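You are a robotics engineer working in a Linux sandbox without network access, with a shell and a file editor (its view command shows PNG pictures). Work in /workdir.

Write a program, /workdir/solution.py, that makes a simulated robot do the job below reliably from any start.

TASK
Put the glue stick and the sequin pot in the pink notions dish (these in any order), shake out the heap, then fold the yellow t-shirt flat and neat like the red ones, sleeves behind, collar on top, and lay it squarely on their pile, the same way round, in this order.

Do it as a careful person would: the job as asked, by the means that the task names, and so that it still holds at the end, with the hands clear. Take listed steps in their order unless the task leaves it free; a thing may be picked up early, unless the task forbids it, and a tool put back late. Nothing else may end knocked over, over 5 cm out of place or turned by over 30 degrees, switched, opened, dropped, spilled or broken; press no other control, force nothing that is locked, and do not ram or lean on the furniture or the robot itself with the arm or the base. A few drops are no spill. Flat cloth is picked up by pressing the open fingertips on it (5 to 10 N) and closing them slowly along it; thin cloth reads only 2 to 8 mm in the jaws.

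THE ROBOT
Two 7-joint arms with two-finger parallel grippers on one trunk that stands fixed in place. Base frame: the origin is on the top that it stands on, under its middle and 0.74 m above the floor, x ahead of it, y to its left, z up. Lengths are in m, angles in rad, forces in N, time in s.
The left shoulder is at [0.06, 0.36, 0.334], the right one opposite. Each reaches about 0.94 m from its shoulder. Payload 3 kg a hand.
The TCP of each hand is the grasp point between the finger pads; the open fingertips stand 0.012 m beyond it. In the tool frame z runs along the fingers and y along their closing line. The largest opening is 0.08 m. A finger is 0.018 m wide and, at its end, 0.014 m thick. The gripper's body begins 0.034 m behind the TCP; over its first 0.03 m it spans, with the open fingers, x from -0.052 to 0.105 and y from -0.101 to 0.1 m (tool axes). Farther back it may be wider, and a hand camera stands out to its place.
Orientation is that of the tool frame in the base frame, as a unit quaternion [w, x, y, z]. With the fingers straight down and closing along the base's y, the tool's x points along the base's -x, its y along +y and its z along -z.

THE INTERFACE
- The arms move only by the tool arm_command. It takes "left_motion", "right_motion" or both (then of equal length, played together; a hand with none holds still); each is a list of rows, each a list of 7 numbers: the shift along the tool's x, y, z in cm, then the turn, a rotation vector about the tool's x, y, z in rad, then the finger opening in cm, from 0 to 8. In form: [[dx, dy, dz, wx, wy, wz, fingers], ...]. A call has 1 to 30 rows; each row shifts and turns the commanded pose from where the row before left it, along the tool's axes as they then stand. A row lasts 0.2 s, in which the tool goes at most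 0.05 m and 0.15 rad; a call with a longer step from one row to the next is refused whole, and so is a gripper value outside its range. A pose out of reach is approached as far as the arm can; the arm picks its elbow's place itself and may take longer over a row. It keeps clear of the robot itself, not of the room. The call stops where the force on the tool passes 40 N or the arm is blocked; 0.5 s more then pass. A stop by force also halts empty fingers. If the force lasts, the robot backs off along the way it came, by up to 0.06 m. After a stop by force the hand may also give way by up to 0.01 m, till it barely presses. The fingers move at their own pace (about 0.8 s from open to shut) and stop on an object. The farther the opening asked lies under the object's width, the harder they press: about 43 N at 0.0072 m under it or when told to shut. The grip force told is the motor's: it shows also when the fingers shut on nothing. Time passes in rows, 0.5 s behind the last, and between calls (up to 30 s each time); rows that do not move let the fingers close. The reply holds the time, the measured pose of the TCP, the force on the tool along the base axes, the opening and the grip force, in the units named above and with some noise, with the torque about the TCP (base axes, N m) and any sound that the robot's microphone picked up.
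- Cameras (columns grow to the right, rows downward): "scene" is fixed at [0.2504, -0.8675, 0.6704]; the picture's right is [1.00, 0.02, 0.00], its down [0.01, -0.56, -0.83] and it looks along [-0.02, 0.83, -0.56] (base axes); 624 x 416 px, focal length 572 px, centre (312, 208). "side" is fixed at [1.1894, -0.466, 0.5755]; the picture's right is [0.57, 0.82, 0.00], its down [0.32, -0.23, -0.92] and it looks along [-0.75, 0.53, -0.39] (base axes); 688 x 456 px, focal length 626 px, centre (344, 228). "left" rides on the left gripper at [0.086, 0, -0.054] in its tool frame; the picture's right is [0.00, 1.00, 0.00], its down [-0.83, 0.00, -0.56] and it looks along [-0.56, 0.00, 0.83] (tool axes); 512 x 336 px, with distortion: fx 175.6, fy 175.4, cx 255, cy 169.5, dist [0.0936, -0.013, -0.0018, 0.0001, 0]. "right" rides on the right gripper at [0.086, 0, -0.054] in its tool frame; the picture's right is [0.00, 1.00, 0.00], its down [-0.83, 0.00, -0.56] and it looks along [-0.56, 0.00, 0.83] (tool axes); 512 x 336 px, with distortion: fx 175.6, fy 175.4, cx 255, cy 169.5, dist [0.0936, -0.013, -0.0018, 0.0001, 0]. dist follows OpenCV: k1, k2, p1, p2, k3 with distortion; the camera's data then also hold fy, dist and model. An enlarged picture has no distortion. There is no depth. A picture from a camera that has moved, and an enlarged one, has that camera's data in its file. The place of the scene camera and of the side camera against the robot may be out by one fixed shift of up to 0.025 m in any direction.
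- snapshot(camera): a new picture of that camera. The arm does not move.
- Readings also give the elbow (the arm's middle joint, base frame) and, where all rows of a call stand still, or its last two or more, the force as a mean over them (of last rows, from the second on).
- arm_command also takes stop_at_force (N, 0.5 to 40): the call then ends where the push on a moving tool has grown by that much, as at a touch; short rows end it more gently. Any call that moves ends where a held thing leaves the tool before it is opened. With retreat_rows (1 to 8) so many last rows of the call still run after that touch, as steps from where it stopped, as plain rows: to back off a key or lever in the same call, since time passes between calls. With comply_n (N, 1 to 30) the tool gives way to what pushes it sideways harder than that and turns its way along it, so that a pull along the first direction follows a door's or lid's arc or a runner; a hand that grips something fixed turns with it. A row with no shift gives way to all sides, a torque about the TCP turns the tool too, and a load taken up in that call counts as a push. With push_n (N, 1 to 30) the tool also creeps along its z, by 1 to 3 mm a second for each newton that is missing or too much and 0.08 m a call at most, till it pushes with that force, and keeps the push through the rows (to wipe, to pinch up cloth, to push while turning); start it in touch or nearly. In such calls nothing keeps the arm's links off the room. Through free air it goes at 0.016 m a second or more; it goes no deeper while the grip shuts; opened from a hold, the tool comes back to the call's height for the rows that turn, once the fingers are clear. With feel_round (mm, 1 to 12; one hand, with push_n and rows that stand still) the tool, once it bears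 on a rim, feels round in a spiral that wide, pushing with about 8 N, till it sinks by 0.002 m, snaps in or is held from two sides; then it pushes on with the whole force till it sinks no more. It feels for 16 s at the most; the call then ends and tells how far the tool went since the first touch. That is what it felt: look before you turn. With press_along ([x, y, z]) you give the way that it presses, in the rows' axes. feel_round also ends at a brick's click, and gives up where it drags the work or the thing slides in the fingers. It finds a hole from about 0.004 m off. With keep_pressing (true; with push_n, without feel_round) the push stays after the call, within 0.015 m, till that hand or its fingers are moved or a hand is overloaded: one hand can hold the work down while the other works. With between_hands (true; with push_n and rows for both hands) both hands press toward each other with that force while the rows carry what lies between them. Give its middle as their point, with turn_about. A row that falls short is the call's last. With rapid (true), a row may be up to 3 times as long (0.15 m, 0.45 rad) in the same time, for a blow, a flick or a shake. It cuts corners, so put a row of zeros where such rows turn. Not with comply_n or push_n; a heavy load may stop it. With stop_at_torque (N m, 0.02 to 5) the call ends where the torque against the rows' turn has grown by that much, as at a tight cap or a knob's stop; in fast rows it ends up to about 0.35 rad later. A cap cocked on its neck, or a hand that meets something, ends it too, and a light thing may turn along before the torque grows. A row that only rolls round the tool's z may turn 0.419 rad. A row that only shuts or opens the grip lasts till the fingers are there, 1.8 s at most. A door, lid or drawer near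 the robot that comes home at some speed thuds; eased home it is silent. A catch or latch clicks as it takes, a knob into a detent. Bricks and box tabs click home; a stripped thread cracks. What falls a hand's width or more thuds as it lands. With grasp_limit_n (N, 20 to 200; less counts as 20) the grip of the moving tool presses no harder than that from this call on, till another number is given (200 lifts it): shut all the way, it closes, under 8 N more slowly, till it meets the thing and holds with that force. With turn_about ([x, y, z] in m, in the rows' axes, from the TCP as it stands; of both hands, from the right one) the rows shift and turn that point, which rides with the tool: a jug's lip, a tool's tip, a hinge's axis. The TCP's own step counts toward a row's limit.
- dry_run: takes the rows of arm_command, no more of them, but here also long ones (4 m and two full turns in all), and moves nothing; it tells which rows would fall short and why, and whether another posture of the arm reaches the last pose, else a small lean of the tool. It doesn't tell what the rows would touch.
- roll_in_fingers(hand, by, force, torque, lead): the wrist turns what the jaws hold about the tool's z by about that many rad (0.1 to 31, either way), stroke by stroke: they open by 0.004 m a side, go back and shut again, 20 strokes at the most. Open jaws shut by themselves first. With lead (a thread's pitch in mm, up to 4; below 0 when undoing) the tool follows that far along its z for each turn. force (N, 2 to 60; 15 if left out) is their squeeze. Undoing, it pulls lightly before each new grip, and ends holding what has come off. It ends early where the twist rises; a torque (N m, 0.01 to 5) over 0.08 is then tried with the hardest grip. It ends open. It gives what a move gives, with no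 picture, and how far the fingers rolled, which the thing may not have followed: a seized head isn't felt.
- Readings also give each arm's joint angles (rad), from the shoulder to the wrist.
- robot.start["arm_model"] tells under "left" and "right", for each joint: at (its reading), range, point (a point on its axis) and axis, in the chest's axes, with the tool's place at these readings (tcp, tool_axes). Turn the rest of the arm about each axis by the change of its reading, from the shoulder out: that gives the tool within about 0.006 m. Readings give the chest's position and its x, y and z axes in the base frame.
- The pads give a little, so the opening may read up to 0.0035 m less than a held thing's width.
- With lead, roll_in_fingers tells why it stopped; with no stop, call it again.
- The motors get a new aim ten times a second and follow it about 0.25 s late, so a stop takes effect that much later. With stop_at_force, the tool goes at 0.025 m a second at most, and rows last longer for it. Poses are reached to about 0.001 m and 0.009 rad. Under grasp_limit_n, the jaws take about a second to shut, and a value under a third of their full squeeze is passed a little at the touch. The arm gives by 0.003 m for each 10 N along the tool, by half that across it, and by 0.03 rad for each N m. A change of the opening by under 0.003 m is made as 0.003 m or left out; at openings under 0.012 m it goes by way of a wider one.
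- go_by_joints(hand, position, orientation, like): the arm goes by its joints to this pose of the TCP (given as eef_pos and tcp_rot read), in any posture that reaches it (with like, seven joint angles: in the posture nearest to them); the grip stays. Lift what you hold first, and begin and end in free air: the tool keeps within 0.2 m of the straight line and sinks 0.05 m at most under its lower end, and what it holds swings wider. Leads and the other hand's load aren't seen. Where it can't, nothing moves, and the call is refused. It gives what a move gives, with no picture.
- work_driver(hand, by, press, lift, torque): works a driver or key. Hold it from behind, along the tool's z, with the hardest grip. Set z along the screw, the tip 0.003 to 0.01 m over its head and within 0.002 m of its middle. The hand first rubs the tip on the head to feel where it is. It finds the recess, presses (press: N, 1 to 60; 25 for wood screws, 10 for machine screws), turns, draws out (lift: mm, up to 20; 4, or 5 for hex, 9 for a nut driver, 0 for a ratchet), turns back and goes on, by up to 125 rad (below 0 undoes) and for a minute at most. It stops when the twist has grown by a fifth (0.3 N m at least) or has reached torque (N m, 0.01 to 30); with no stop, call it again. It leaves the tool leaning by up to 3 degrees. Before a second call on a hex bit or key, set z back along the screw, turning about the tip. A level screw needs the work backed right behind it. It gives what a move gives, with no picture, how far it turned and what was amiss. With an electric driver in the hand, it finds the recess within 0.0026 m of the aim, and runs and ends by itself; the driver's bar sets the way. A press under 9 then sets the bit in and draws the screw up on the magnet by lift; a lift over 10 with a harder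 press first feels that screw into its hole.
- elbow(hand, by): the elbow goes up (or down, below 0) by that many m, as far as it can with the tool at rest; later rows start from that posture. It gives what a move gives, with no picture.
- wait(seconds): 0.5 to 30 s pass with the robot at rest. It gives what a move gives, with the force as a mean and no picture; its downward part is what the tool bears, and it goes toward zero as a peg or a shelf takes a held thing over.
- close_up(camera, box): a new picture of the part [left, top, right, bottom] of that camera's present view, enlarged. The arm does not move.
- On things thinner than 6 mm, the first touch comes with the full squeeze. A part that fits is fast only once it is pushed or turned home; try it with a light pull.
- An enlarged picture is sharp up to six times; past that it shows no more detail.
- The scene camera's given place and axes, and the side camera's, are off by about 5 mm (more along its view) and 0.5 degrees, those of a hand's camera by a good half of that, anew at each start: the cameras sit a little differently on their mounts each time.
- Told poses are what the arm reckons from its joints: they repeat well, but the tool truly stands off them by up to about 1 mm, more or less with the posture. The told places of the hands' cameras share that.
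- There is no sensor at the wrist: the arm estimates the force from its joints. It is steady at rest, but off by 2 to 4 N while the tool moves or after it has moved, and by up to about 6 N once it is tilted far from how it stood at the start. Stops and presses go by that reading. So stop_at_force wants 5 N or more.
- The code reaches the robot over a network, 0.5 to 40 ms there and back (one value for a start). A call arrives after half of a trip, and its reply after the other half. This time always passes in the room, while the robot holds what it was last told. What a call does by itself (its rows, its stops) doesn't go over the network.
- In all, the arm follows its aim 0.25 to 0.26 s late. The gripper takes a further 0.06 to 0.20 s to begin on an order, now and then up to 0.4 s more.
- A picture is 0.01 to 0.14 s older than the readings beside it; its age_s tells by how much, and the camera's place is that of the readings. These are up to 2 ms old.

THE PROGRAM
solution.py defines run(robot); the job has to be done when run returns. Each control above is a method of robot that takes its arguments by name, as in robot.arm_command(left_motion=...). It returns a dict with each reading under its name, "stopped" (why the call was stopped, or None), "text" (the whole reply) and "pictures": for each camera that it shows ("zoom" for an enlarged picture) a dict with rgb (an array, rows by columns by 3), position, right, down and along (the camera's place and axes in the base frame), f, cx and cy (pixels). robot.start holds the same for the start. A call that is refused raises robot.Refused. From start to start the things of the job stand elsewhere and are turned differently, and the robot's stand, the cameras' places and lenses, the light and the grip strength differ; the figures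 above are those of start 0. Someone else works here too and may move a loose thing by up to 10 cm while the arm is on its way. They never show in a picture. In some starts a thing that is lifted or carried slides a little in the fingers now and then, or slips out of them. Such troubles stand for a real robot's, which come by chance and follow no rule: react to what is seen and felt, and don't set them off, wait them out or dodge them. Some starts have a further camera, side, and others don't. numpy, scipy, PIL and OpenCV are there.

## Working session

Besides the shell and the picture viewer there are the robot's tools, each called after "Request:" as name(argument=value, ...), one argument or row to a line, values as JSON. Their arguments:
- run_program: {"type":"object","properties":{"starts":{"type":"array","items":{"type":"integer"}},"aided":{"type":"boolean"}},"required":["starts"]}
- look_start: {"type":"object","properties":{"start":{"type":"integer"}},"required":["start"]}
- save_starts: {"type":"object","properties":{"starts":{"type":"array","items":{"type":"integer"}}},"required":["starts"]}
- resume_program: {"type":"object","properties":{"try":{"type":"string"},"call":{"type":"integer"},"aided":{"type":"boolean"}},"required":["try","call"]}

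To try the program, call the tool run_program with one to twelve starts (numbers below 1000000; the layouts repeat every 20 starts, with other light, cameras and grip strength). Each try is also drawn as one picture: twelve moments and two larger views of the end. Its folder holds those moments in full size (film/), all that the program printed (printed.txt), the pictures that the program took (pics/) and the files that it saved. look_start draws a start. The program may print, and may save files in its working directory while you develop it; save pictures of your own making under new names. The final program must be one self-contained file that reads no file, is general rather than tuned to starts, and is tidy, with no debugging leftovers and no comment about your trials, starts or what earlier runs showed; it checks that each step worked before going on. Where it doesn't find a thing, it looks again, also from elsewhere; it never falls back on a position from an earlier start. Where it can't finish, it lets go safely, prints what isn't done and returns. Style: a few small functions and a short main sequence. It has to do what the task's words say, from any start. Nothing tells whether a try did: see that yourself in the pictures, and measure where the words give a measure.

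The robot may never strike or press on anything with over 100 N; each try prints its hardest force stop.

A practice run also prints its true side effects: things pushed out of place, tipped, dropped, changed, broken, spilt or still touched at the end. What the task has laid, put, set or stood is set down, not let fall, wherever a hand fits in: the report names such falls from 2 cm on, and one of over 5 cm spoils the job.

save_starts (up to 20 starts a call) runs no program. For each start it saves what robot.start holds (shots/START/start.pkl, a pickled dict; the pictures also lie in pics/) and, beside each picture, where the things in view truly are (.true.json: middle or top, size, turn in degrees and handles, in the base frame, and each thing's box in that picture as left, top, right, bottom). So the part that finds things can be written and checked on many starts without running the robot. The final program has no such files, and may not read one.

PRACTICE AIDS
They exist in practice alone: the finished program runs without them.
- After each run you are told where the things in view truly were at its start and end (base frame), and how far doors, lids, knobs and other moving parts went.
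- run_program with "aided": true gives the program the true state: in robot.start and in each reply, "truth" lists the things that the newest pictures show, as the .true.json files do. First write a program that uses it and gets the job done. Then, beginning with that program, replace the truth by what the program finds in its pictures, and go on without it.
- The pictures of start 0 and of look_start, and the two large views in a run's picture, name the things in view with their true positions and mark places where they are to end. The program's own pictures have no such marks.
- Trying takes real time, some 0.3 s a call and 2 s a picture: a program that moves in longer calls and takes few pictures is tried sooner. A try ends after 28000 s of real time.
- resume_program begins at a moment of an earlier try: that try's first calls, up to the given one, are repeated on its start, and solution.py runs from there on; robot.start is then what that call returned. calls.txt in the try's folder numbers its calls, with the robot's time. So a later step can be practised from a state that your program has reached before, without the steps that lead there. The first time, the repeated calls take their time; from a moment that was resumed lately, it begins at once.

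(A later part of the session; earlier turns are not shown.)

Request:
run_program(
  starts=[61,67,69,60,21,27,29,37,41,47,49,45],
  aided=true,
)

```text
start 61: the program ran to its end; ended at 346 s after 185 calls; force stops 0; side effects: none; picture: runs/022_start61/film.png
truly, at the start (base frame, m): glue stick middle [0.534, 0.017, 0.036], turned 39.0 degrees; pink notions dish top [0.22, -0.214, 0.004], turned 43.0 degrees; sequin pot middle [0.829, 0.309, 0.015], turned 78.0 degrees; yellow t-shirt middle [0.642, 0.151, 0.032], its own corners (two of the hem, then the upper outer ends) [[0.701, 0.099, 0.001], [0.644, 0.143, 0.001], [0.676, 0.255, 0.001], [0.626, 0.058, 0.001]], the middle of its top edge [0.598, 0.226, 0.005], 21% lying open; folded red t-shirt middle [0.334, -0.059, 0.031], turned 40.0 degrees
truly, at the end (base frame, m): glue stick middle [0.244, -0.223, 0.04], turned -61.0 degrees; pink notions dish top [0.22, -0.213, 0.004], turned 43.0 degrees; sequin pot middle [0.199, -0.186, 0.019], turned -56.0 degrees; yellow t-shirt middle [0.336, -0.055, 0.055], its own corners (two of the hem, then the upper outer ends) [[0.32, -0.037, 0.044], [0.332, -0.022, 0.044], [0.264, 0.005, 0.042], [0.329, 0.02, 0.046]], the middle of its top edge [0.237, 0.041, 0.031], 31% lying open; folded red t-shirt middle [0.334, -0.059, 0.031], turned 40.0 degrees; folded red t-shirt middle [0.345, -0.051, 0.01], turned 37.0 degrees; notions dish middle [0.22, -0.213, 0.014], turned 43.0 degrees
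truly, parts that move: brown carton back bottom flap turns from 90 (shut) to 0 (open) degrees: 0 at the start, 0 to 0 on the way, 0 at the end; brown carton right bottom flap turns from 90 (shut) to 0 (open) degrees: -0 at the start, -0 to -0 on the way, -0 at the end; brown carton front bottom flap turns from 90 (shut) to 0 (open) degrees: 0 at the start, 0 to 0 on the way, 0 at the end; brown carton left bottom flap turns from 90 (shut) to 0 (open) degrees: 0 at the start, 0 to 0 on the way, 0 at the end; quilting frame front left post lock turns from 0 (shut) to 80 (open) degrees: -0 at the start, -0 to -0 on the way, -0 at the end

start 67: the program ran to its end; ended at 323 s after 169 calls; force stops 0; side effects: none; picture: runs/022_start67/film.png
truly, at the start (base frame, m): glue stick middle [0.525, 0.003, 0.036], turned 35.0 degrees; pink notions dish top [0.22, -0.215, 0.004], turned 47.0 degrees; sequin pot middle [0.801, 0.304, 0.015], turned 34.0 degrees; yellow t-shirt middle [0.642, 0.151, 0.032], its own corners (two of the hem, then the upper outer ends) [[0.701, 0.099, 0.001], [0.644, 0.143, 0.001], [0.676, 0.256, 0.001], [0.626, 0.058, 0.001]], the middle of its top edge [0.598, 0.226, 0.005], 21% lying open; quilting frame back left post lock middle [0.659, 1.046, 0.125], turned to -0.0 degrees (shut 0.0, open 80.0); folded red t-shirt middle [0.346, -0.065, 0.031], turned 57.0 degrees; folded red t-shirt middle [0.346, -0.062, 0.01], turned 55.0 degrees; quilting frame front left post lock middle [0.848, 0.871, 0.125], turned to -0.0 degrees (shut 0.0, open 80.0); notions dish middle [0.22, -0.215, 0.014], turned 47.0 degrees
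truly, at the end (base frame, m): glue stick middle [0.249, -0.225, 0.04], turned -62.0 degrees; pink notions dish top [0.22, -0.215, 0.004], turned 47.0 degrees; sequin pot middle [0.21, -0.185, 0.019], turned -95.0 degrees; yellow t-shirt middle [0.581, 0.22, 0.009], its own corners (two of the hem, then the upper outer ends) [[0.365, 0.296, 0.019], [0.479, 0.415, 0.015], [0.666, 0.187, 0.014], [0.695, 0.197, 0.016]], the middle of its top edge [0.752, 0.137, 0.002], 50% lying open
truly, parts that move: quilting frame back left post lock turns from 0 (shut) to 80 (open) degrees: -0 at the start, -0 to -0 on the way, -0 at the end; quilting frame front left post lock turns from 0 (shut) to 80 (open) degrees: -0 at the start, -0 to -0 on the way, -0 at the end

start 69: the program ran to its end; ended at 326 s after 182 calls; force stops 0; side effects: none; picture: runs/022_start69/film.png
truly, at the start (base frame, m): glue stick middle [0.545, -0.005, 0.036], turned 57.0 degrees; pink notions dish top [0.214, -0.211, 0.004], turned 57.0 degrees; sequin pot middle [0.818, 0.323, 0.015], turned 41.0 degrees; yellow t-shirt middle [0.642, 0.151, 0.032], its own corners (two of the hem, then the upper outer ends) [[0.701, 0.099, 0.001], [0.644, 0.143, 0.001], [0.676, 0.255, 0.001], [0.626, 0.058, 0.001]], the middle of its top edge [0.598, 0.226, 0.005], 21% lying open; folded red t-shirt middle [0.326, -0.032, 0.031], turned 40.0 degrees
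truly, at the end (base frame, m): glue stick middle [0.239, -0.219, 0.04], turned -28.0 degrees; pink notions dish top [0.214, -0.211, 0.004], turned 57.0 degrees; sequin pot middle [0.194, -0.186, 0.019], turned -78.0 degrees; yellow t-shirt middle [0.327, -0.041, 0.056], its own corners (two of the hem, then the upper outer ends) [[0.279, -0.006, 0.05], [0.304, -0.008, 0.051], [0.381, 0.042, 0.052], [0.31, 0.006, 0.05]], the middle of its top edge [0.253, 0.069, 0.036], 28% lying open; folded red t-shirt middle [0.326, -0.032, 0.031], turned 40.0 degrees; folded red t-shirt middle [0.336, -0.025, 0.01], turned 37.0 degrees; notions dish middle [0.214, -0.211, 0.014], turned 57.0 degrees
truly, parts that move: quilting frame front left post lock turns from 0 (shut) to 80 (open) degrees: -0 at the start, -0 to -0 on the way, -0 at the end

start 60: the program ran to its end; ended at 319 s after 169 calls; force stops 0; side effects: none; picture: runs/022_start60/film.png
truly, at the start (base frame, m): glue stick middle [0.455, -0.005, 0.036], turned 21.0 degrees; pink notions dish top [0.163, -0.217, 0.004], turned 44.0 degrees; sequin pot middle [0.714, 0.312, 0.015], turned 46.0 degrees; yellow t-shirt middle [0.571, 0.151, 0.032], its own corners (two of the hem, then the upper outer ends) [[0.63, 0.099, 0.001], [0.573, 0.143, 0.001], [0.606, 0.255, 0.001], [0.556, 0.058, 0.001]], the middle of its top edge [0.528, 0.226, 0.005], 21% lying open
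truly, at the end (base frame, m): glue stick middle [0.192, -0.228, 0.04], turned -71.0 degrees; pink notions dish top [0.163, -0.217, 0.004], turned 44.0 degrees; sequin pot middle [0.153, -0.189, 0.019], turned -85.0 degrees; yellow t-shirt middle [0.516, 0.246, 0.005], its own corners (two of the hem, then the upper outer ends) [[0.251, 0.175, 0.02], [0.369, 0.456, 0.011], [0.709, 0.418, 0.008], [0.509, 0.098, 0.001]], the middle of its top edge [0.701, 0.163, 0.003], 91% lying open; folded red t-shirt middle [0.251, -0.049, 0.031], turned 44.0 degrees; folded red t-shirt middle [0.259, -0.043, 0.01], turned 42.0 degrees; red tape gun middle [0.404, 0.154, -0.126], turned 135.0 degrees; label feeder middle [0.353, -0.042, -0.117], turned 45.0 degrees; notions dish middle [0.163, -0.217, 0.014], turned 44.0 degrees; brown carton back wall middle [0.148, -0.163, -0.144], turned to 178.0 degrees (shut 90.0, open 0.0)
truly, parts that move: brown carton back wall turns from 90 (shut) to 0 (open) degrees: 178 at the start, 178 to 178 on the way, 178 at the end; brown carton back bottom flap turns from 90 (shut) to 0 (open) degrees: 0 at the start, 0 to 0 on the way, 0 at the end; brown carton right bottom flap turns from 90 (shut) to 0 (open) degrees: -0 at the start, -0 to -0 on the way, -0 at the end; brown carton front bottom flap turns from 90 (shut) to 0 (open) degrees: 0 at the start, 0 to 0 on the way, 0 at the end; brown carton left wall turns from 90 (shut) to 0 (open) degrees: 2 at the start, 2 to 2 on the way, 2 at the end; brown carton left bottom flap turns from 90 (shut) to 0 (open) degrees: 0 at the start, 0 to 0 on the way, 0 at the end; quilting frame front left post lock turns from 0 (shut) to 80 (open) degrees: -0 at the start, -0 to -0 on the way, -0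 at the end

start 21: the program ran to its end; ended at 334 s after 192 calls; force stops 0; side effects: none; picture: runs/022_start21/film.png
truly, at the start (base frame, m): glue stick middle [0.534, 0.017, 0.036], turned 39.0 degrees; pink notions dish top [0.22, -0.214, 0.004], turned 43.0 degrees; sequin pot middle [0.829, 0.31, 0.015], turned 78.0 degrees; yellow t-shirt middle [0.642, 0.151, 0.032], its own corners (two of the hem, then the upper outer ends) [[0.701, 0.099, 0.001], [0.644, 0.143, 0.001], [0.676, 0.256, 0.001], [0.626, 0.058, 0.001]], the middle of its top edge [0.598, 0.226, 0.005], 21% lying open; folded red t-shirt middle [0.334, -0.059, 0.031], turned 40.0 degrees
truly, at the end (base frame, m): glue stick middle [0.242, -0.229, 0.017], turned -45.0 degrees; pink notions dish top [0.22, -0.214, 0.004], turned 43.0 degrees; sequin pot middle [0.206, -0.185, 0.019], turned -55.0 degrees; yellow t-shirt middle [0.342, -0.054, 0.055], its own corners (two of the hem, then the upper outer ends) [[0.304, -0.023, 0.043], [0.341, -0.015, 0.045], [0.288, -0.008, 0.049], [0.317, 0.008, 0.054]], the middle of its top edge [0.251, 0.029, 0.028], 30% lying open; folded red t-shirt middle [0.334, -0.059, 0.031], turned 40.0 degrees; folded red t-shirt middle [0.345, -0.051, 0.01], turned 37.0 degrees; notions dish middle [0.22, -0.214, 0.014], turned 43.0 degrees
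truly, parts that move: brown carton back wall turns from 90 (shut) to 0 (open) degrees: 178 at the start, 178 to 178 on the way, 178 at the end; brown carton back bottom flap turns from 90 (shut) to 0 (open) degrees: 0 at the start, 0 to 0 on the way, 0 at the end; brown carton right bottom flap turns from 90 (shut) to 0 (open) degrees: -0 at the start, -0 to -0 on the way, -0 at the end; brown carton left wall turns from 90 (shut) to 0 (open) degrees: 2 at the start, 2 to 2 on the way, 2 at the end; brown carton front bottom flap turns from 90 (shut) to 0 (open) degrees: 0 at the start, 0 to 0 on the way, 0 at the end; brown carton left bottom flap turns from 90 (shut) to 0 (open) degrees: 0 at the start, 0 to 0 on the way, 0 at the end; quilting frame front left post lock turns from 0 (shut) to 80 (open) degrees: -0 at the start, -0 to -0 on the way, -0 at the end

start 27: the program ran to its end; ended at 365 s after 196 calls; force stops 0; side effects: none; picture: runs/022_start27/film.png
truly, at the start (base frame, m): glue stick middle [0.525, 0.003, 0.036], turned 35.0 degrees; pink notions dish top [0.22, -0.215, 0.004], turned 47.0 degrees; sequin pot middle [0.801, 0.304, 0.015], turned 34.0 degrees; yellow t-shirt middle [0.642, 0.151, 0.032], its own corners (two of the hem, then the upper outer ends) [[0.701, 0.099, 0.001], [0.644, 0.143, 0.001], [0.676, 0.255, 0.001], [0.626, 0.058, 0.001]], the middle of its top edge [0.598, 0.226, 0.005], 21% lying open; folded red t-shirt middle [0.346, -0.065, 0.031], turned 57.0 degrees; folded red t-shirt middle [0.346, -0.062, 0.01], turned 55.0 degrees; notions dish middle [0.22, -0.215, 0.014], turned 47.0 degrees
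truly, at the end (base frame, m): glue stick middle [0.24, -0.228, 0.04], turned -61.0 degrees; pink notions dish top [0.219, -0.214, 0.004], turned 47.0 degrees; sequin pot middle [0.202, -0.189, 0.019], turned -143.0 degrees; yellow t-shirt middle [0.351, -0.06, 0.057], its own corners (two of the hem, then the upper outer ends) [[0.256, -0.039, 0.048], [0.332, 0.003, 0.053], [0.348, 0.028, 0.052], [0.27, -0.031, 0.05]], the middle of its top edge [0.314, -0.022, 0.073], 28% lying open; folded red t-shirt middle [0.346, -0.065, 0.031], turned 57.0 degrees; folded red t-shirt middle [0.346, -0.062, 0.01], turned 55.0 degrees; notions dish middle [0.219, -0.214, 0.014], turned 47.0 degrees
truly, parts that move: quilting frame front left post lock turns from 0 (shut) to 80 (open) degrees: -0 at the start, -0 to -0 on the way, -0 at the end

start 29: the program ran to its end; ended at 333 s after 179 calls; force stops 0; side effects: none; picture: runs/022_start29/film.png
truly, at the start (base frame, m): glue stick middle [0.545, -0.005, 0.036], turned 57.0 degrees; pink notions dish top [0.214, -0.211, 0.004], turned 57.0 degrees; sequin pot middle [0.818, 0.323, 0.015], turned 41.0 degrees; yellow t-shirt middle [0.642, 0.151, 0.032], its own corners (two of the hem, then the upper outer ends) [[0.701, 0.099, 0.001], [0.644, 0.143, 0.001], [0.676, 0.255, 0.001], [0.626, 0.058, 0.001]], the middle of its top edge [0.598, 0.226, 0.005], 21% lying open
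truly, at the end (base frame, m): glue stick middle [0.242, -0.216, 0.04], turned -28.0 degrees; pink notions dish top [0.214, -0.211, 0.004], turned 57.0 degrees; sequin pot middle [0.195, -0.185, 0.019], turned -79.0 degrees; yellow t-shirt middle [0.325, -0.039, 0.057], its own corners (two of the hem, then the upper outer ends) [[0.294, -0.001, 0.05], [0.317, 0.024, 0.048], [0.32, 0.028, 0.055], [0.294, -0.006, 0.055]], the middle of its top edge [0.249, 0.055, 0.04], 29% lying open; folded red t-shirt middle [0.326, -0.032, 0.031], turned 40.0 degrees; folded red t-shirt middle [0.336, -0.025, 0.01], turned 37.0 degrees; notions dish middle [0.214, -0.211, 0.014], turned 57.0 degrees
truly, parts that move: brown carton back wall turns from 90 (shut) to 0 (open) degrees: 178 at the start, 178 to 178 on the way, 178 at the end; brown carton back bottom flap turns from 90 (shut) to 0 (open) degrees: 0 at the start, 0 to 0 on the way, 0 at the end; brown carton right bottom flap turns from 90 (shut) to 0 (open) degrees: -0 at the start, -0 to -0 on the way, -0 at the end; brown carton left wall turns from 90 (shut) to 0 (open) degrees: 2 at the start, 2 to 2 on the way, 2 at the end; brown carton front bottom flap turns from 90 (shut) to 0 (open) degrees: 0 at the start, 0 to 0 on the way, 0 at the end; brown carton left bottom flap turns from 90 (shut) to 0 (open) degrees: 0 at the start, 0 to 0 on the way, 0 at the end; quilting frame front left post lock turns from 0 (shut) to 80 (open) degrees: -0 at the start, -0 to -0 on the way, -0 at the end

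start 37: the program ran to its end; ended at 322 s after 177 calls; force stops 0; side effects: none; picture: runs/022_start37/film.png
truly, at the start (base frame, m): glue stick middle [0.445, 0.002, 0.036], turned 30.0 degrees; pink notions dish top [0.138, -0.207, 0.004], turned 41.0 degrees; sequin pot middle [0.728, 0.305, 0.015], turned 63.0 degrees; yellow t-shirt middle [0.571, 0.151, 0.032], its own corners (two of the hem, then the upper outer ends) [[0.63, 0.099, 0.001], [0.573, 0.143, 0.001], [0.606, 0.256, 0.001], [0.556, 0.058, 0.001]], the middle of its top edge [0.528, 0.226, 0.005], 21% lying open
truly, at the end (base frame, m): glue stick middle [0.164, -0.219, 0.04], turned -67.0 degrees; pink notions dish top [0.138, -0.207, 0.004], turned 41.0 degrees; sequin pot middle [0.128, -0.177, 0.019], turned -72.0 degrees; yellow t-shirt middle [0.263, -0.052, 0.059], its own corners (two of the hem, then the upper outer ends) [[0.227, -0.039, 0.045], [0.254, 0.016, 0.047], [0.227, -0.021, 0.051], [0.25, 0.016, 0.054]], the middle of its top edge [0.179, 0.044, 0.034], 29% lying open; folded red t-shirt middle [0.26, -0.052, 0.031], turned 46.0 degrees; folded red t-shirt middle [0.267, -0.046, 0.01], turned 43.0 degrees; notions dish middle [0.138, -0.207, 0.014], turned 41.0 degrees
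truly, parts that move: brown carton back bottom flap turns from 90 (shut) to 0 (open) degrees: 0 at the start, 0 to 0 on the way, 0 at the end; brown carton right bottom flap turns from 90 (shut) to 0 (open) degrees: -0 at the start, -0 to -0 on the way, -0 at the end; brown carton front bottom flap turns from 90 (shut) to 0 (open) degrees: 0 at the start, 0 to 0 on the way, 0 at the end; brown carton left bottom flap turns from 90 (shut) to 0 (open) degrees: 0 at the start, 0 to 0 on the way, 0 at the end; quilting frame front left post lock turns from 0 (shut) to 80 (open) degrees: -0 at the start, -0 to -0 on the way, -0 at the end

start 41: the program ran to its end; ended at 398 s after 207 calls; force stops 0; side effects: none; picture: runs/022_start41/film.png
truly, at the start (base frame, m): glue stick middle [0.534, 0.017, 0.036], turned 39.0 degrees; pink notions dish top [0.22, -0.214, 0.004], turned 43.0 degrees; sequin pot middle [0.829, 0.309, 0.015], turned 78.0 degrees; yellow t-shirt middle [0.642, 0.151, 0.032], its own corners (two of the hem, then the upper outer ends) [[0.701, 0.099, 0.001], [0.644, 0.143, 0.001], [0.676, 0.255, 0.001], [0.626, 0.058, 0.001]], the middle of its top edge [0.598, 0.226, 0.005], 21% lying open; folded red t-shirt middle [0.334, -0.059, 0.031], turned 40.0 degrees; folded red t-shirt middle [0.345, -0.051, 0.01], turned 37.0 degrees; notions dish middle [0.22, -0.214, 0.014], turned 43.0 degrees
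truly, at the end (base frame, m): glue stick middle [0.251, -0.225, 0.04], turned -62.0 degrees; pink notions dish top [0.22, -0.214, 0.004], turned 43.0 degrees; sequin pot middle [0.212, -0.185, 0.019], turned -55.0 degrees; yellow t-shirt middle [0.341, -0.067, 0.054], its own corners (two of the hem, then the upper outer ends) [[0.276, -0.043, 0.048], [0.328, -0.026, 0.053], [0.385, 0.017, 0.046], [0.317, -0.018, 0.052]], the middle of its top edge [0.262, 0.039, 0.04], 31% lying open; folded red t-shirt middle [0.334, -0.059, 0.031], turned 40.0 degrees; folded red t-shirt middle [0.345, -0.051, 0.01], turned 37.0 degrees; notions dish middle [0.22, -0.214, 0.014], turned 43.0 degrees
truly, parts that move: brown carton back bottom flap turns from 90 (shut) to 0 (open) degrees: 0 at the start, 0 to 0 on the way, 0 at the end; brown carton right bottom flap turns from 90 (shut) to 0 (open) degrees: -0 at the start, -0 to -0 on the way, -0 at the end; brown carton front bottom flap turns from 90 (shut) to 0 (open) degrees: 0 at the start, 0 to 0 on the way, 0 at the end; brown carton left bottom flap turns from 90 (shut) to 0 (open) degrees: 0 at the start, 0 to 0 on the way, 0 at the end; quilting frame front left post lock turns from 0 (shut) to 80 (open) degrees: -0 at the start, -0 to -0 on the way, -0 at the end

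start 47: the program ran to its end; ended at 350 s after 187 calls; force stops 0; side effects: none; picture: runs/022_start47/film.png
truly, at the start (base frame, m): glue stick middle [0.525, 0.003, 0.036], turned 35.0 degrees; pink notions dish top [0.22, -0.215, 0.004], turned 47.0 degrees; sequin pot middle [0.801, 0.304, 0.015], turned 34.0 degrees; yellow t-shirt middle [0.642, 0.151, 0.032], its own corners (two of the hem, then the upper outer ends) [[0.701, 0.099, 0.001], [0.644, 0.143, 0.001], [0.676, 0.256, 0.001], [0.626, 0.058, 0.001]], the middle of its top edge [0.598, 0.226, 0.005], 21% lying open; folded red t-shirt middle [0.346, -0.065, 0.031], turned 57.0 degrees; folded red t-shirt middle [0.346, -0.062, 0.01], turned 55.0 degrees
truly, at the end (base frame, m): glue stick middle [0.247, -0.226, 0.04], turned -62.0 degrees; pink notions dish top [0.22, -0.215, 0.004], turned 47.0 degrees; sequin pot middle [0.206, -0.188, 0.019], turned -95.0 degrees; yellow t-shirt middle [0.351, -0.068, 0.056], its own corners (two of the hem, then the upper outer ends) [[0.307, -0.052, 0.046], [0.334, -0.023, 0.046], [0.348, 0.027, 0.045], [0.283, -0.082, 0.044]], the middle of its top edge [0.235, -0.006, 0.039], 29% lying open; folded red t-shirt middle [0.346, -0.065, 0.031], turned 57.0 degrees; folded red t-shirt middle [0.346, -0.062, 0.01], turned 55.0 degrees; notions dish middle [0.22, -0.215, 0.014], turned 47.0 degrees
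truly, parts that move: brown carton back bottom flap turns from 90 (shut) to 0 (open) degrees: 0 at the start, 0 to 0 on the way, 0 at the end; brown carton right bottom flap turns from 90 (shut) to 0 (open) degrees: -0 at the start, -0 to -0 on the way, -0 at the end; brown carton front bottom flap turns from 90 (shut) to 0 (open) degrees: 0 at the start, 0 to 0 on the way, 0 at the end; brown carton left bottom flap turns from 90 (shut) to 0 (open) degrees: 0 at the start, 0 to 0 on the way, 0 at the end

start 49: the program ran to its end; ended at 377 s after 201 calls; force stops 0; side effects: none; picture: runs/022_start49/film.png
truly, at the start (base frame, m): glue stick middle [0.545, -0.005, 0.036], turned 57.0 degrees; pink notions dish top [0.215, -0.211, 0.004], turned 57.0 degrees; sequin pot middle [0.818, 0.323, 0.015], turned 41.0 degrees; yellow t-shirt middle [0.642, 0.151, 0.032], its own corners (two of the hem, then the upper outer ends) [[0.701, 0.099, 0.001], [0.644, 0.143, 0.001], [0.676, 0.256, 0.001], [0.626, 0.058, 0.001]], the middle of its top edge [0.598, 0.226, 0.005], 21% lying open; quilting frame back left post lock middle [0.659, 1.046, 0.125], turned to -0.0 degrees (shut 0.0, open 80.0); folded red t-shirt middle [0.326, -0.032, 0.031], turned 40.0 degrees; folded red t-shirt middle [0.336, -0.025, 0.01], turned 37.0 degrees; quilting frame left rail knob middle [0.861, 0.929, 0.215], turned to 0.0 degrees (shut 0.0, open 180.0); quilting frame front left post lock middle [0.848, 0.871, 0.125], turned to -0.0 degrees (shut 0.0, open 80.0); notions dish middle [0.215, -0.211, 0.014], turned 57.0 degrees
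truly, at the end (base frame, m): glue stick middle [0.245, -0.217, 0.04], turned -28.0 degrees; pink notions dish top [0.214, -0.211, 0.004], turned 57.0 degrees; sequin pot middle [0.199, -0.186, 0.019], turned 63.0 degrees; yellow t-shirt middle [0.328, -0.041, 0.056], its own corners (two of the hem, then the upper outer ends) [[0.295, -0.007, 0.05], [0.304, 0.007, 0.048], [0.34, 0.044, 0.05], [0.315, 0.025, 0.053]], the middle of its top edge [0.248, 0.056, 0.04], 29% lying open; folded red t-shirt middle [0.326, -0.032, 0.031], turned 40.0 degrees; folded red t-shirt middle [0.336, -0.025, 0.01], turned 37.0 degrees; notions dish middle [0.214, -0.211, 0.014], turned 57.0 degrees
truly, parts that move: quilting frame back left post lock turns from 0 (shut) to 80 (open) degrees: -0 at the start, -0 to -0 on the way, -0 at the end; quilting frame left rail knob turns from 0 (shut) to 180 (open) degrees: 0 at the start, 0 to 0 on the way, 0 at the end; quilting frame front left post lock turns from 0 (shut) to 80 (open) degrees: -0 at the start, -0 to -0 on the way, -0 at the end; brown carton back bottom flap turns from 90 (shut) to 0 (open) degrees: 0 at the start, 0 to 0 on the way, 0 at the end; brown carton right bottom flap turns from 90 (shut) to 0 (open) degrees: -0 at the start, -0 to -0 on the way, -0 at the end; brown carton front bottom flap turns from 90 (shut) to 0 (open) degrees: 0 at the start, 0 to 0 on the way, 0 at the end; brown carton left bottom flap turns from 90 (shut) to 0 (open) degrees: 0 at the start, 0 to 0 on the way, 0 at the end

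start 45: the program ran to its end; ended at 329 s after 164 calls; force stops 0; side effects: none; picture: runs/022_start45/film.png
truly, at the start (base frame, m): glue stick middle [0.531, -0.01, 0.036], turned 10.0 degrees; pink notions dish top [0.217, -0.215, 0.004], turned 43.0 degrees; sequin pot middle [0.813, 0.314, 0.015], turned 54.0 degrees; yellow t-shirt middle [0.659, 0.16, 0.032], its own corners (two of the hem, then the upper outer ends) [[0.6, 0.212, 0.001], [0.658, 0.168, 0.001], [0.625, 0.055, 0.001], [0.675, 0.253, 0.001]], the middle of its top edge [0.703, 0.085, 0.005], 21% lying open; quilting frame back left post lock middle [0.66, 1.046, 0.125], turned to -0.0 degrees (shut 0.0, open 80.0); quilting frame left rail knob middle [0.861, 0.929, 0.215], turned to 0.0 degrees (shut 0.0, open 180.0); quilting frame front left post lock middle [0.848, 0.871, 0.125], turned to -0.0 degrees (shut 0.0, open 80.0)
truly, at the end (base frame, m): glue stick middle [0.243, -0.231, 0.04], turned -89.0 degrees; pink notions dish top [0.217, -0.215, 0.004], turned 43.0 degrees; sequin pot middle [0.209, -0.186, 0.019], turned -79.0 degrees; yellow t-shirt middle [0.583, 0.23, 0.004], its own corners (two of the hem, then the upper outer ends) [[0.322, 0.231, 0.014], [0.491, 0.486, 0.012], [0.809, 0.351, 0.012], [0.584, 0.014, 0.019]], the middle of its top edge [0.74, 0.112, 0.002], 92% lying open; folded red t-shirt middle [0.343, -0.067, 0.031], turned 38.0 degrees; folded red t-shirt middle [0.355, -0.059, 0.01], turned 36.0 degrees
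truly, parts that move: quilting frame back left post lock turns from 0 (shut) to 80 (open) degrees: -0 at the start, -0 to -0 on the way, -0 at the end; quilting frame left rail knob turns from 0 (shut) to 180 (open) degrees: 0 at the start, 0 to 0 on the way, 0 at the end; quilting frame front left post lock turns from 0 (shut) to 80 (open) degrees: -0 at the start, -0 to -0 on the way, -0 at the end
```

```bash
cd /workdir && wc -l dev/main.py && cat dev/x1.py && cat dev/build.sh && ls runs | tail -15 && for d in runs/022_*; do echo == $d; grep '^  pinch\|  ! \|Not done' $d/log.txt | tail -8; done
```

```text
832 dev/main.py

import os
_st = int(os.getcwd().split('start')[-1])
INSET, DEPTH, OPENING = [(0.022, 0.028, 6), (0.022, 0.038, 4), (0.018, 0.024, 5)][_st // 20 % 3]
#!/bin/sh
# build.sh [experiment file]
cd /workdir; cat dev/main.py $1 dev/hooks.py > solution.py; python3 -c "import ast;ast.parse(open('solution.py').read())"
021_start5
021_start7
021_start9
022_start21
022_start27
022_start29
022_start37
022_start41
022_start45
022_start47
022_start49
022_start60
022_start61
022_start67
022_start69
== runs/022_start21
  pinch True [5.1, 3.5]
  ! #108 stopped in row 2 (left hand): the force on the tool changed by as much as was asked; the commanded pose now lies on the row's line, as far along as the tool got
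  pinch True [3.0, 1.8]
  pinch True [2.5]
  pinch True [3.0]
  pinch True [2.5]
  pinch True [1.8]
  pinch True [4.1, 3.9]
== runs/022_start27
  pinch True [5.3, 3.6]
  ! #110 stopped in row 2 (right hand): the force on the tool changed by as much as was asked; the commanded pose now lies on the row's line, as far along as the tool got
  pinch True [2.3, 2.6]
  pinch True [2.6]
  pinch True [2.3]
  pinch True [2.6]
  pinch True [2.3]
  pinch True [4.3, 4.3]
== runs/022_start29
  pinch True [4.8, 2.5]
  ! #94 stopped in row 2 (right hand): the force on the tool changed by as much as was asked; the commanded pose now lies on the row's line, as far along as the tool got
  pinch True [4.0, 1.9]
  pinch True [2.5]
  pinch True [3.4]
  pinch True [4.6]
  pinch True [3.4]
  pinch True [4.2, 3.8]
== runs/022_start37
  ! #94 stopped in row 2 (left hand): the force on the tool changed by as much as was asked; the commanded pose now lies on the row's line, as far along as the tool got
  pinch True [2.9, 3.2]
  pinch True [2.9]
  pinch True [3.6]
  pinch True [2.2]
  pinch True [3.2]
  pinch True [2.9, 4.3]
  ! #167 right hand out of reach, approached as far as the arm can: row 24 (row 24: the arm would meet the robot's body; short by 0.007 m and 0.0 rad)
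== runs/022_start41
  pinch True [4.8, 3.6]
  ! #123 stopped in row 2 (left hand): the force on the tool changed by as much as was asked; the commanded pose now lies on the row's line, as far along as the tool got
  pinch True [2.8, 3.6]
  pinch True [2.4]
  pinch True [2.4]
  pinch True [2.4]
  pinch True [4.4]
  pinch True [7.6, 3.6]
== runs/022_start45
  ! #103 stopped in row 2 (right hand): the force on the tool changed by as much as was asked; the commanded pose now lies on the row's line, as far along as the tool got
  pinch True [3.8]
  pinch True [3.4, 4.9]
  ! #129 stopped in row 2 (left hand): the force on the tool changed by as much as was asked; the commanded pose now lies on the row's line, as far along as the tool got
  pinch True [3.8, 4.2]
  ! #143 stopped in row 2 (right hand): the force on the tool changed by as much as was asked; the commanded pose now lies on the row's line, as far along as the tool got
  pinch True [2.7, 2.3]
Not done: the t-shirt could not be spread flat
== runs/022_start47
  pinch True [3.4, 3.2]
  ! #101 stopped in row 2 (left hand): the force on the tool changed by as much as was asked; the commanded pose now lies on the row's line, as far along as the tool got
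  pinch True [2.5, 2.2]
  pinch True [3.4]
  pinch True [4.0]
  pinch True [2.2]
  pinch True [3.4]
  pinch True [6.7, 3.8]
== runs/022_start49
  pinch True [3.4, 4.0]
  ! #118 stopped in row 2 (left hand): the force on the tool changed by as much as was asked; the commanded pose now lies on the row's line, as far along as the tool got
  pinch True [1.6, 1.8]
  pinch True [2.4]
  pinch True [2.4]
  pinch True [3.2]
  pinch True [3.4]
  pinch True [4.3, 4.3]
== runs/022_start60
  ! #106 stopped in row 2 (left hand): the force on the tool changed by as much as was asked; the commanded pose now lies on the row's line, as far along as the tool got
  pinch True [4.2]
  pinch True [4.8, 4.8]
  ! #131 stopped in row 2 (right hand): the force on the tool changed by as much as was asked; the commanded pose now lies on the row's line, as far along as the tool got
  pinch True [3.1, 3.9]
  ! #148 stopped in row 1 (right hand): the force on the tool changed by as much as was asked; the commanded pose now lies on the row's line, as far along as the tool got
  pinch True [2.8, 3.6]
Not done: the t-shirt could not be spread flat
== runs/022_start61
  pinch True [4.8, 3.6]
  ! #100 stopped in row 2 (right hand): the force on the tool changed by as much as was asked; the commanded pose now lies on the row's line, as far along as the tool got
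  pinch True [3.1, 2.4]
  pinch True [3.1]
  pinch True [3.4]
  pinch True [2.4]
  pinch True [2.9]
  pinch True [5.0, 6.2]
== runs/022_start67
  ! #93 stopped in row 2 (right hand): the force on the tool changed by as much as was asked; the commanded pose now lies on the row's line, as far along as the tool got
  pinch True [2.8, 4.0]
  pinch True [3.2, 2.4]
  pinch True [2.8]
  pinch True [3.2]
  pinch True [2.4]
  pinch True [3.6]
Not done: the t-shirt could not be folded neatly
== runs/022_start69
  pinch True [5.8, 3.5]
  ! #98 stopped in row 2 (left hand): the force on the tool changed by as much as was asked; the commanded pose now lies on the row's line, as far along as the tool got
  pinch True [2.8, 3.2]
  pinch True [2.6]
  pinch True [2.4]
  pinch True [2.5]
  pinch True [3.4]
  pinch True [5.5, 6.5]
```

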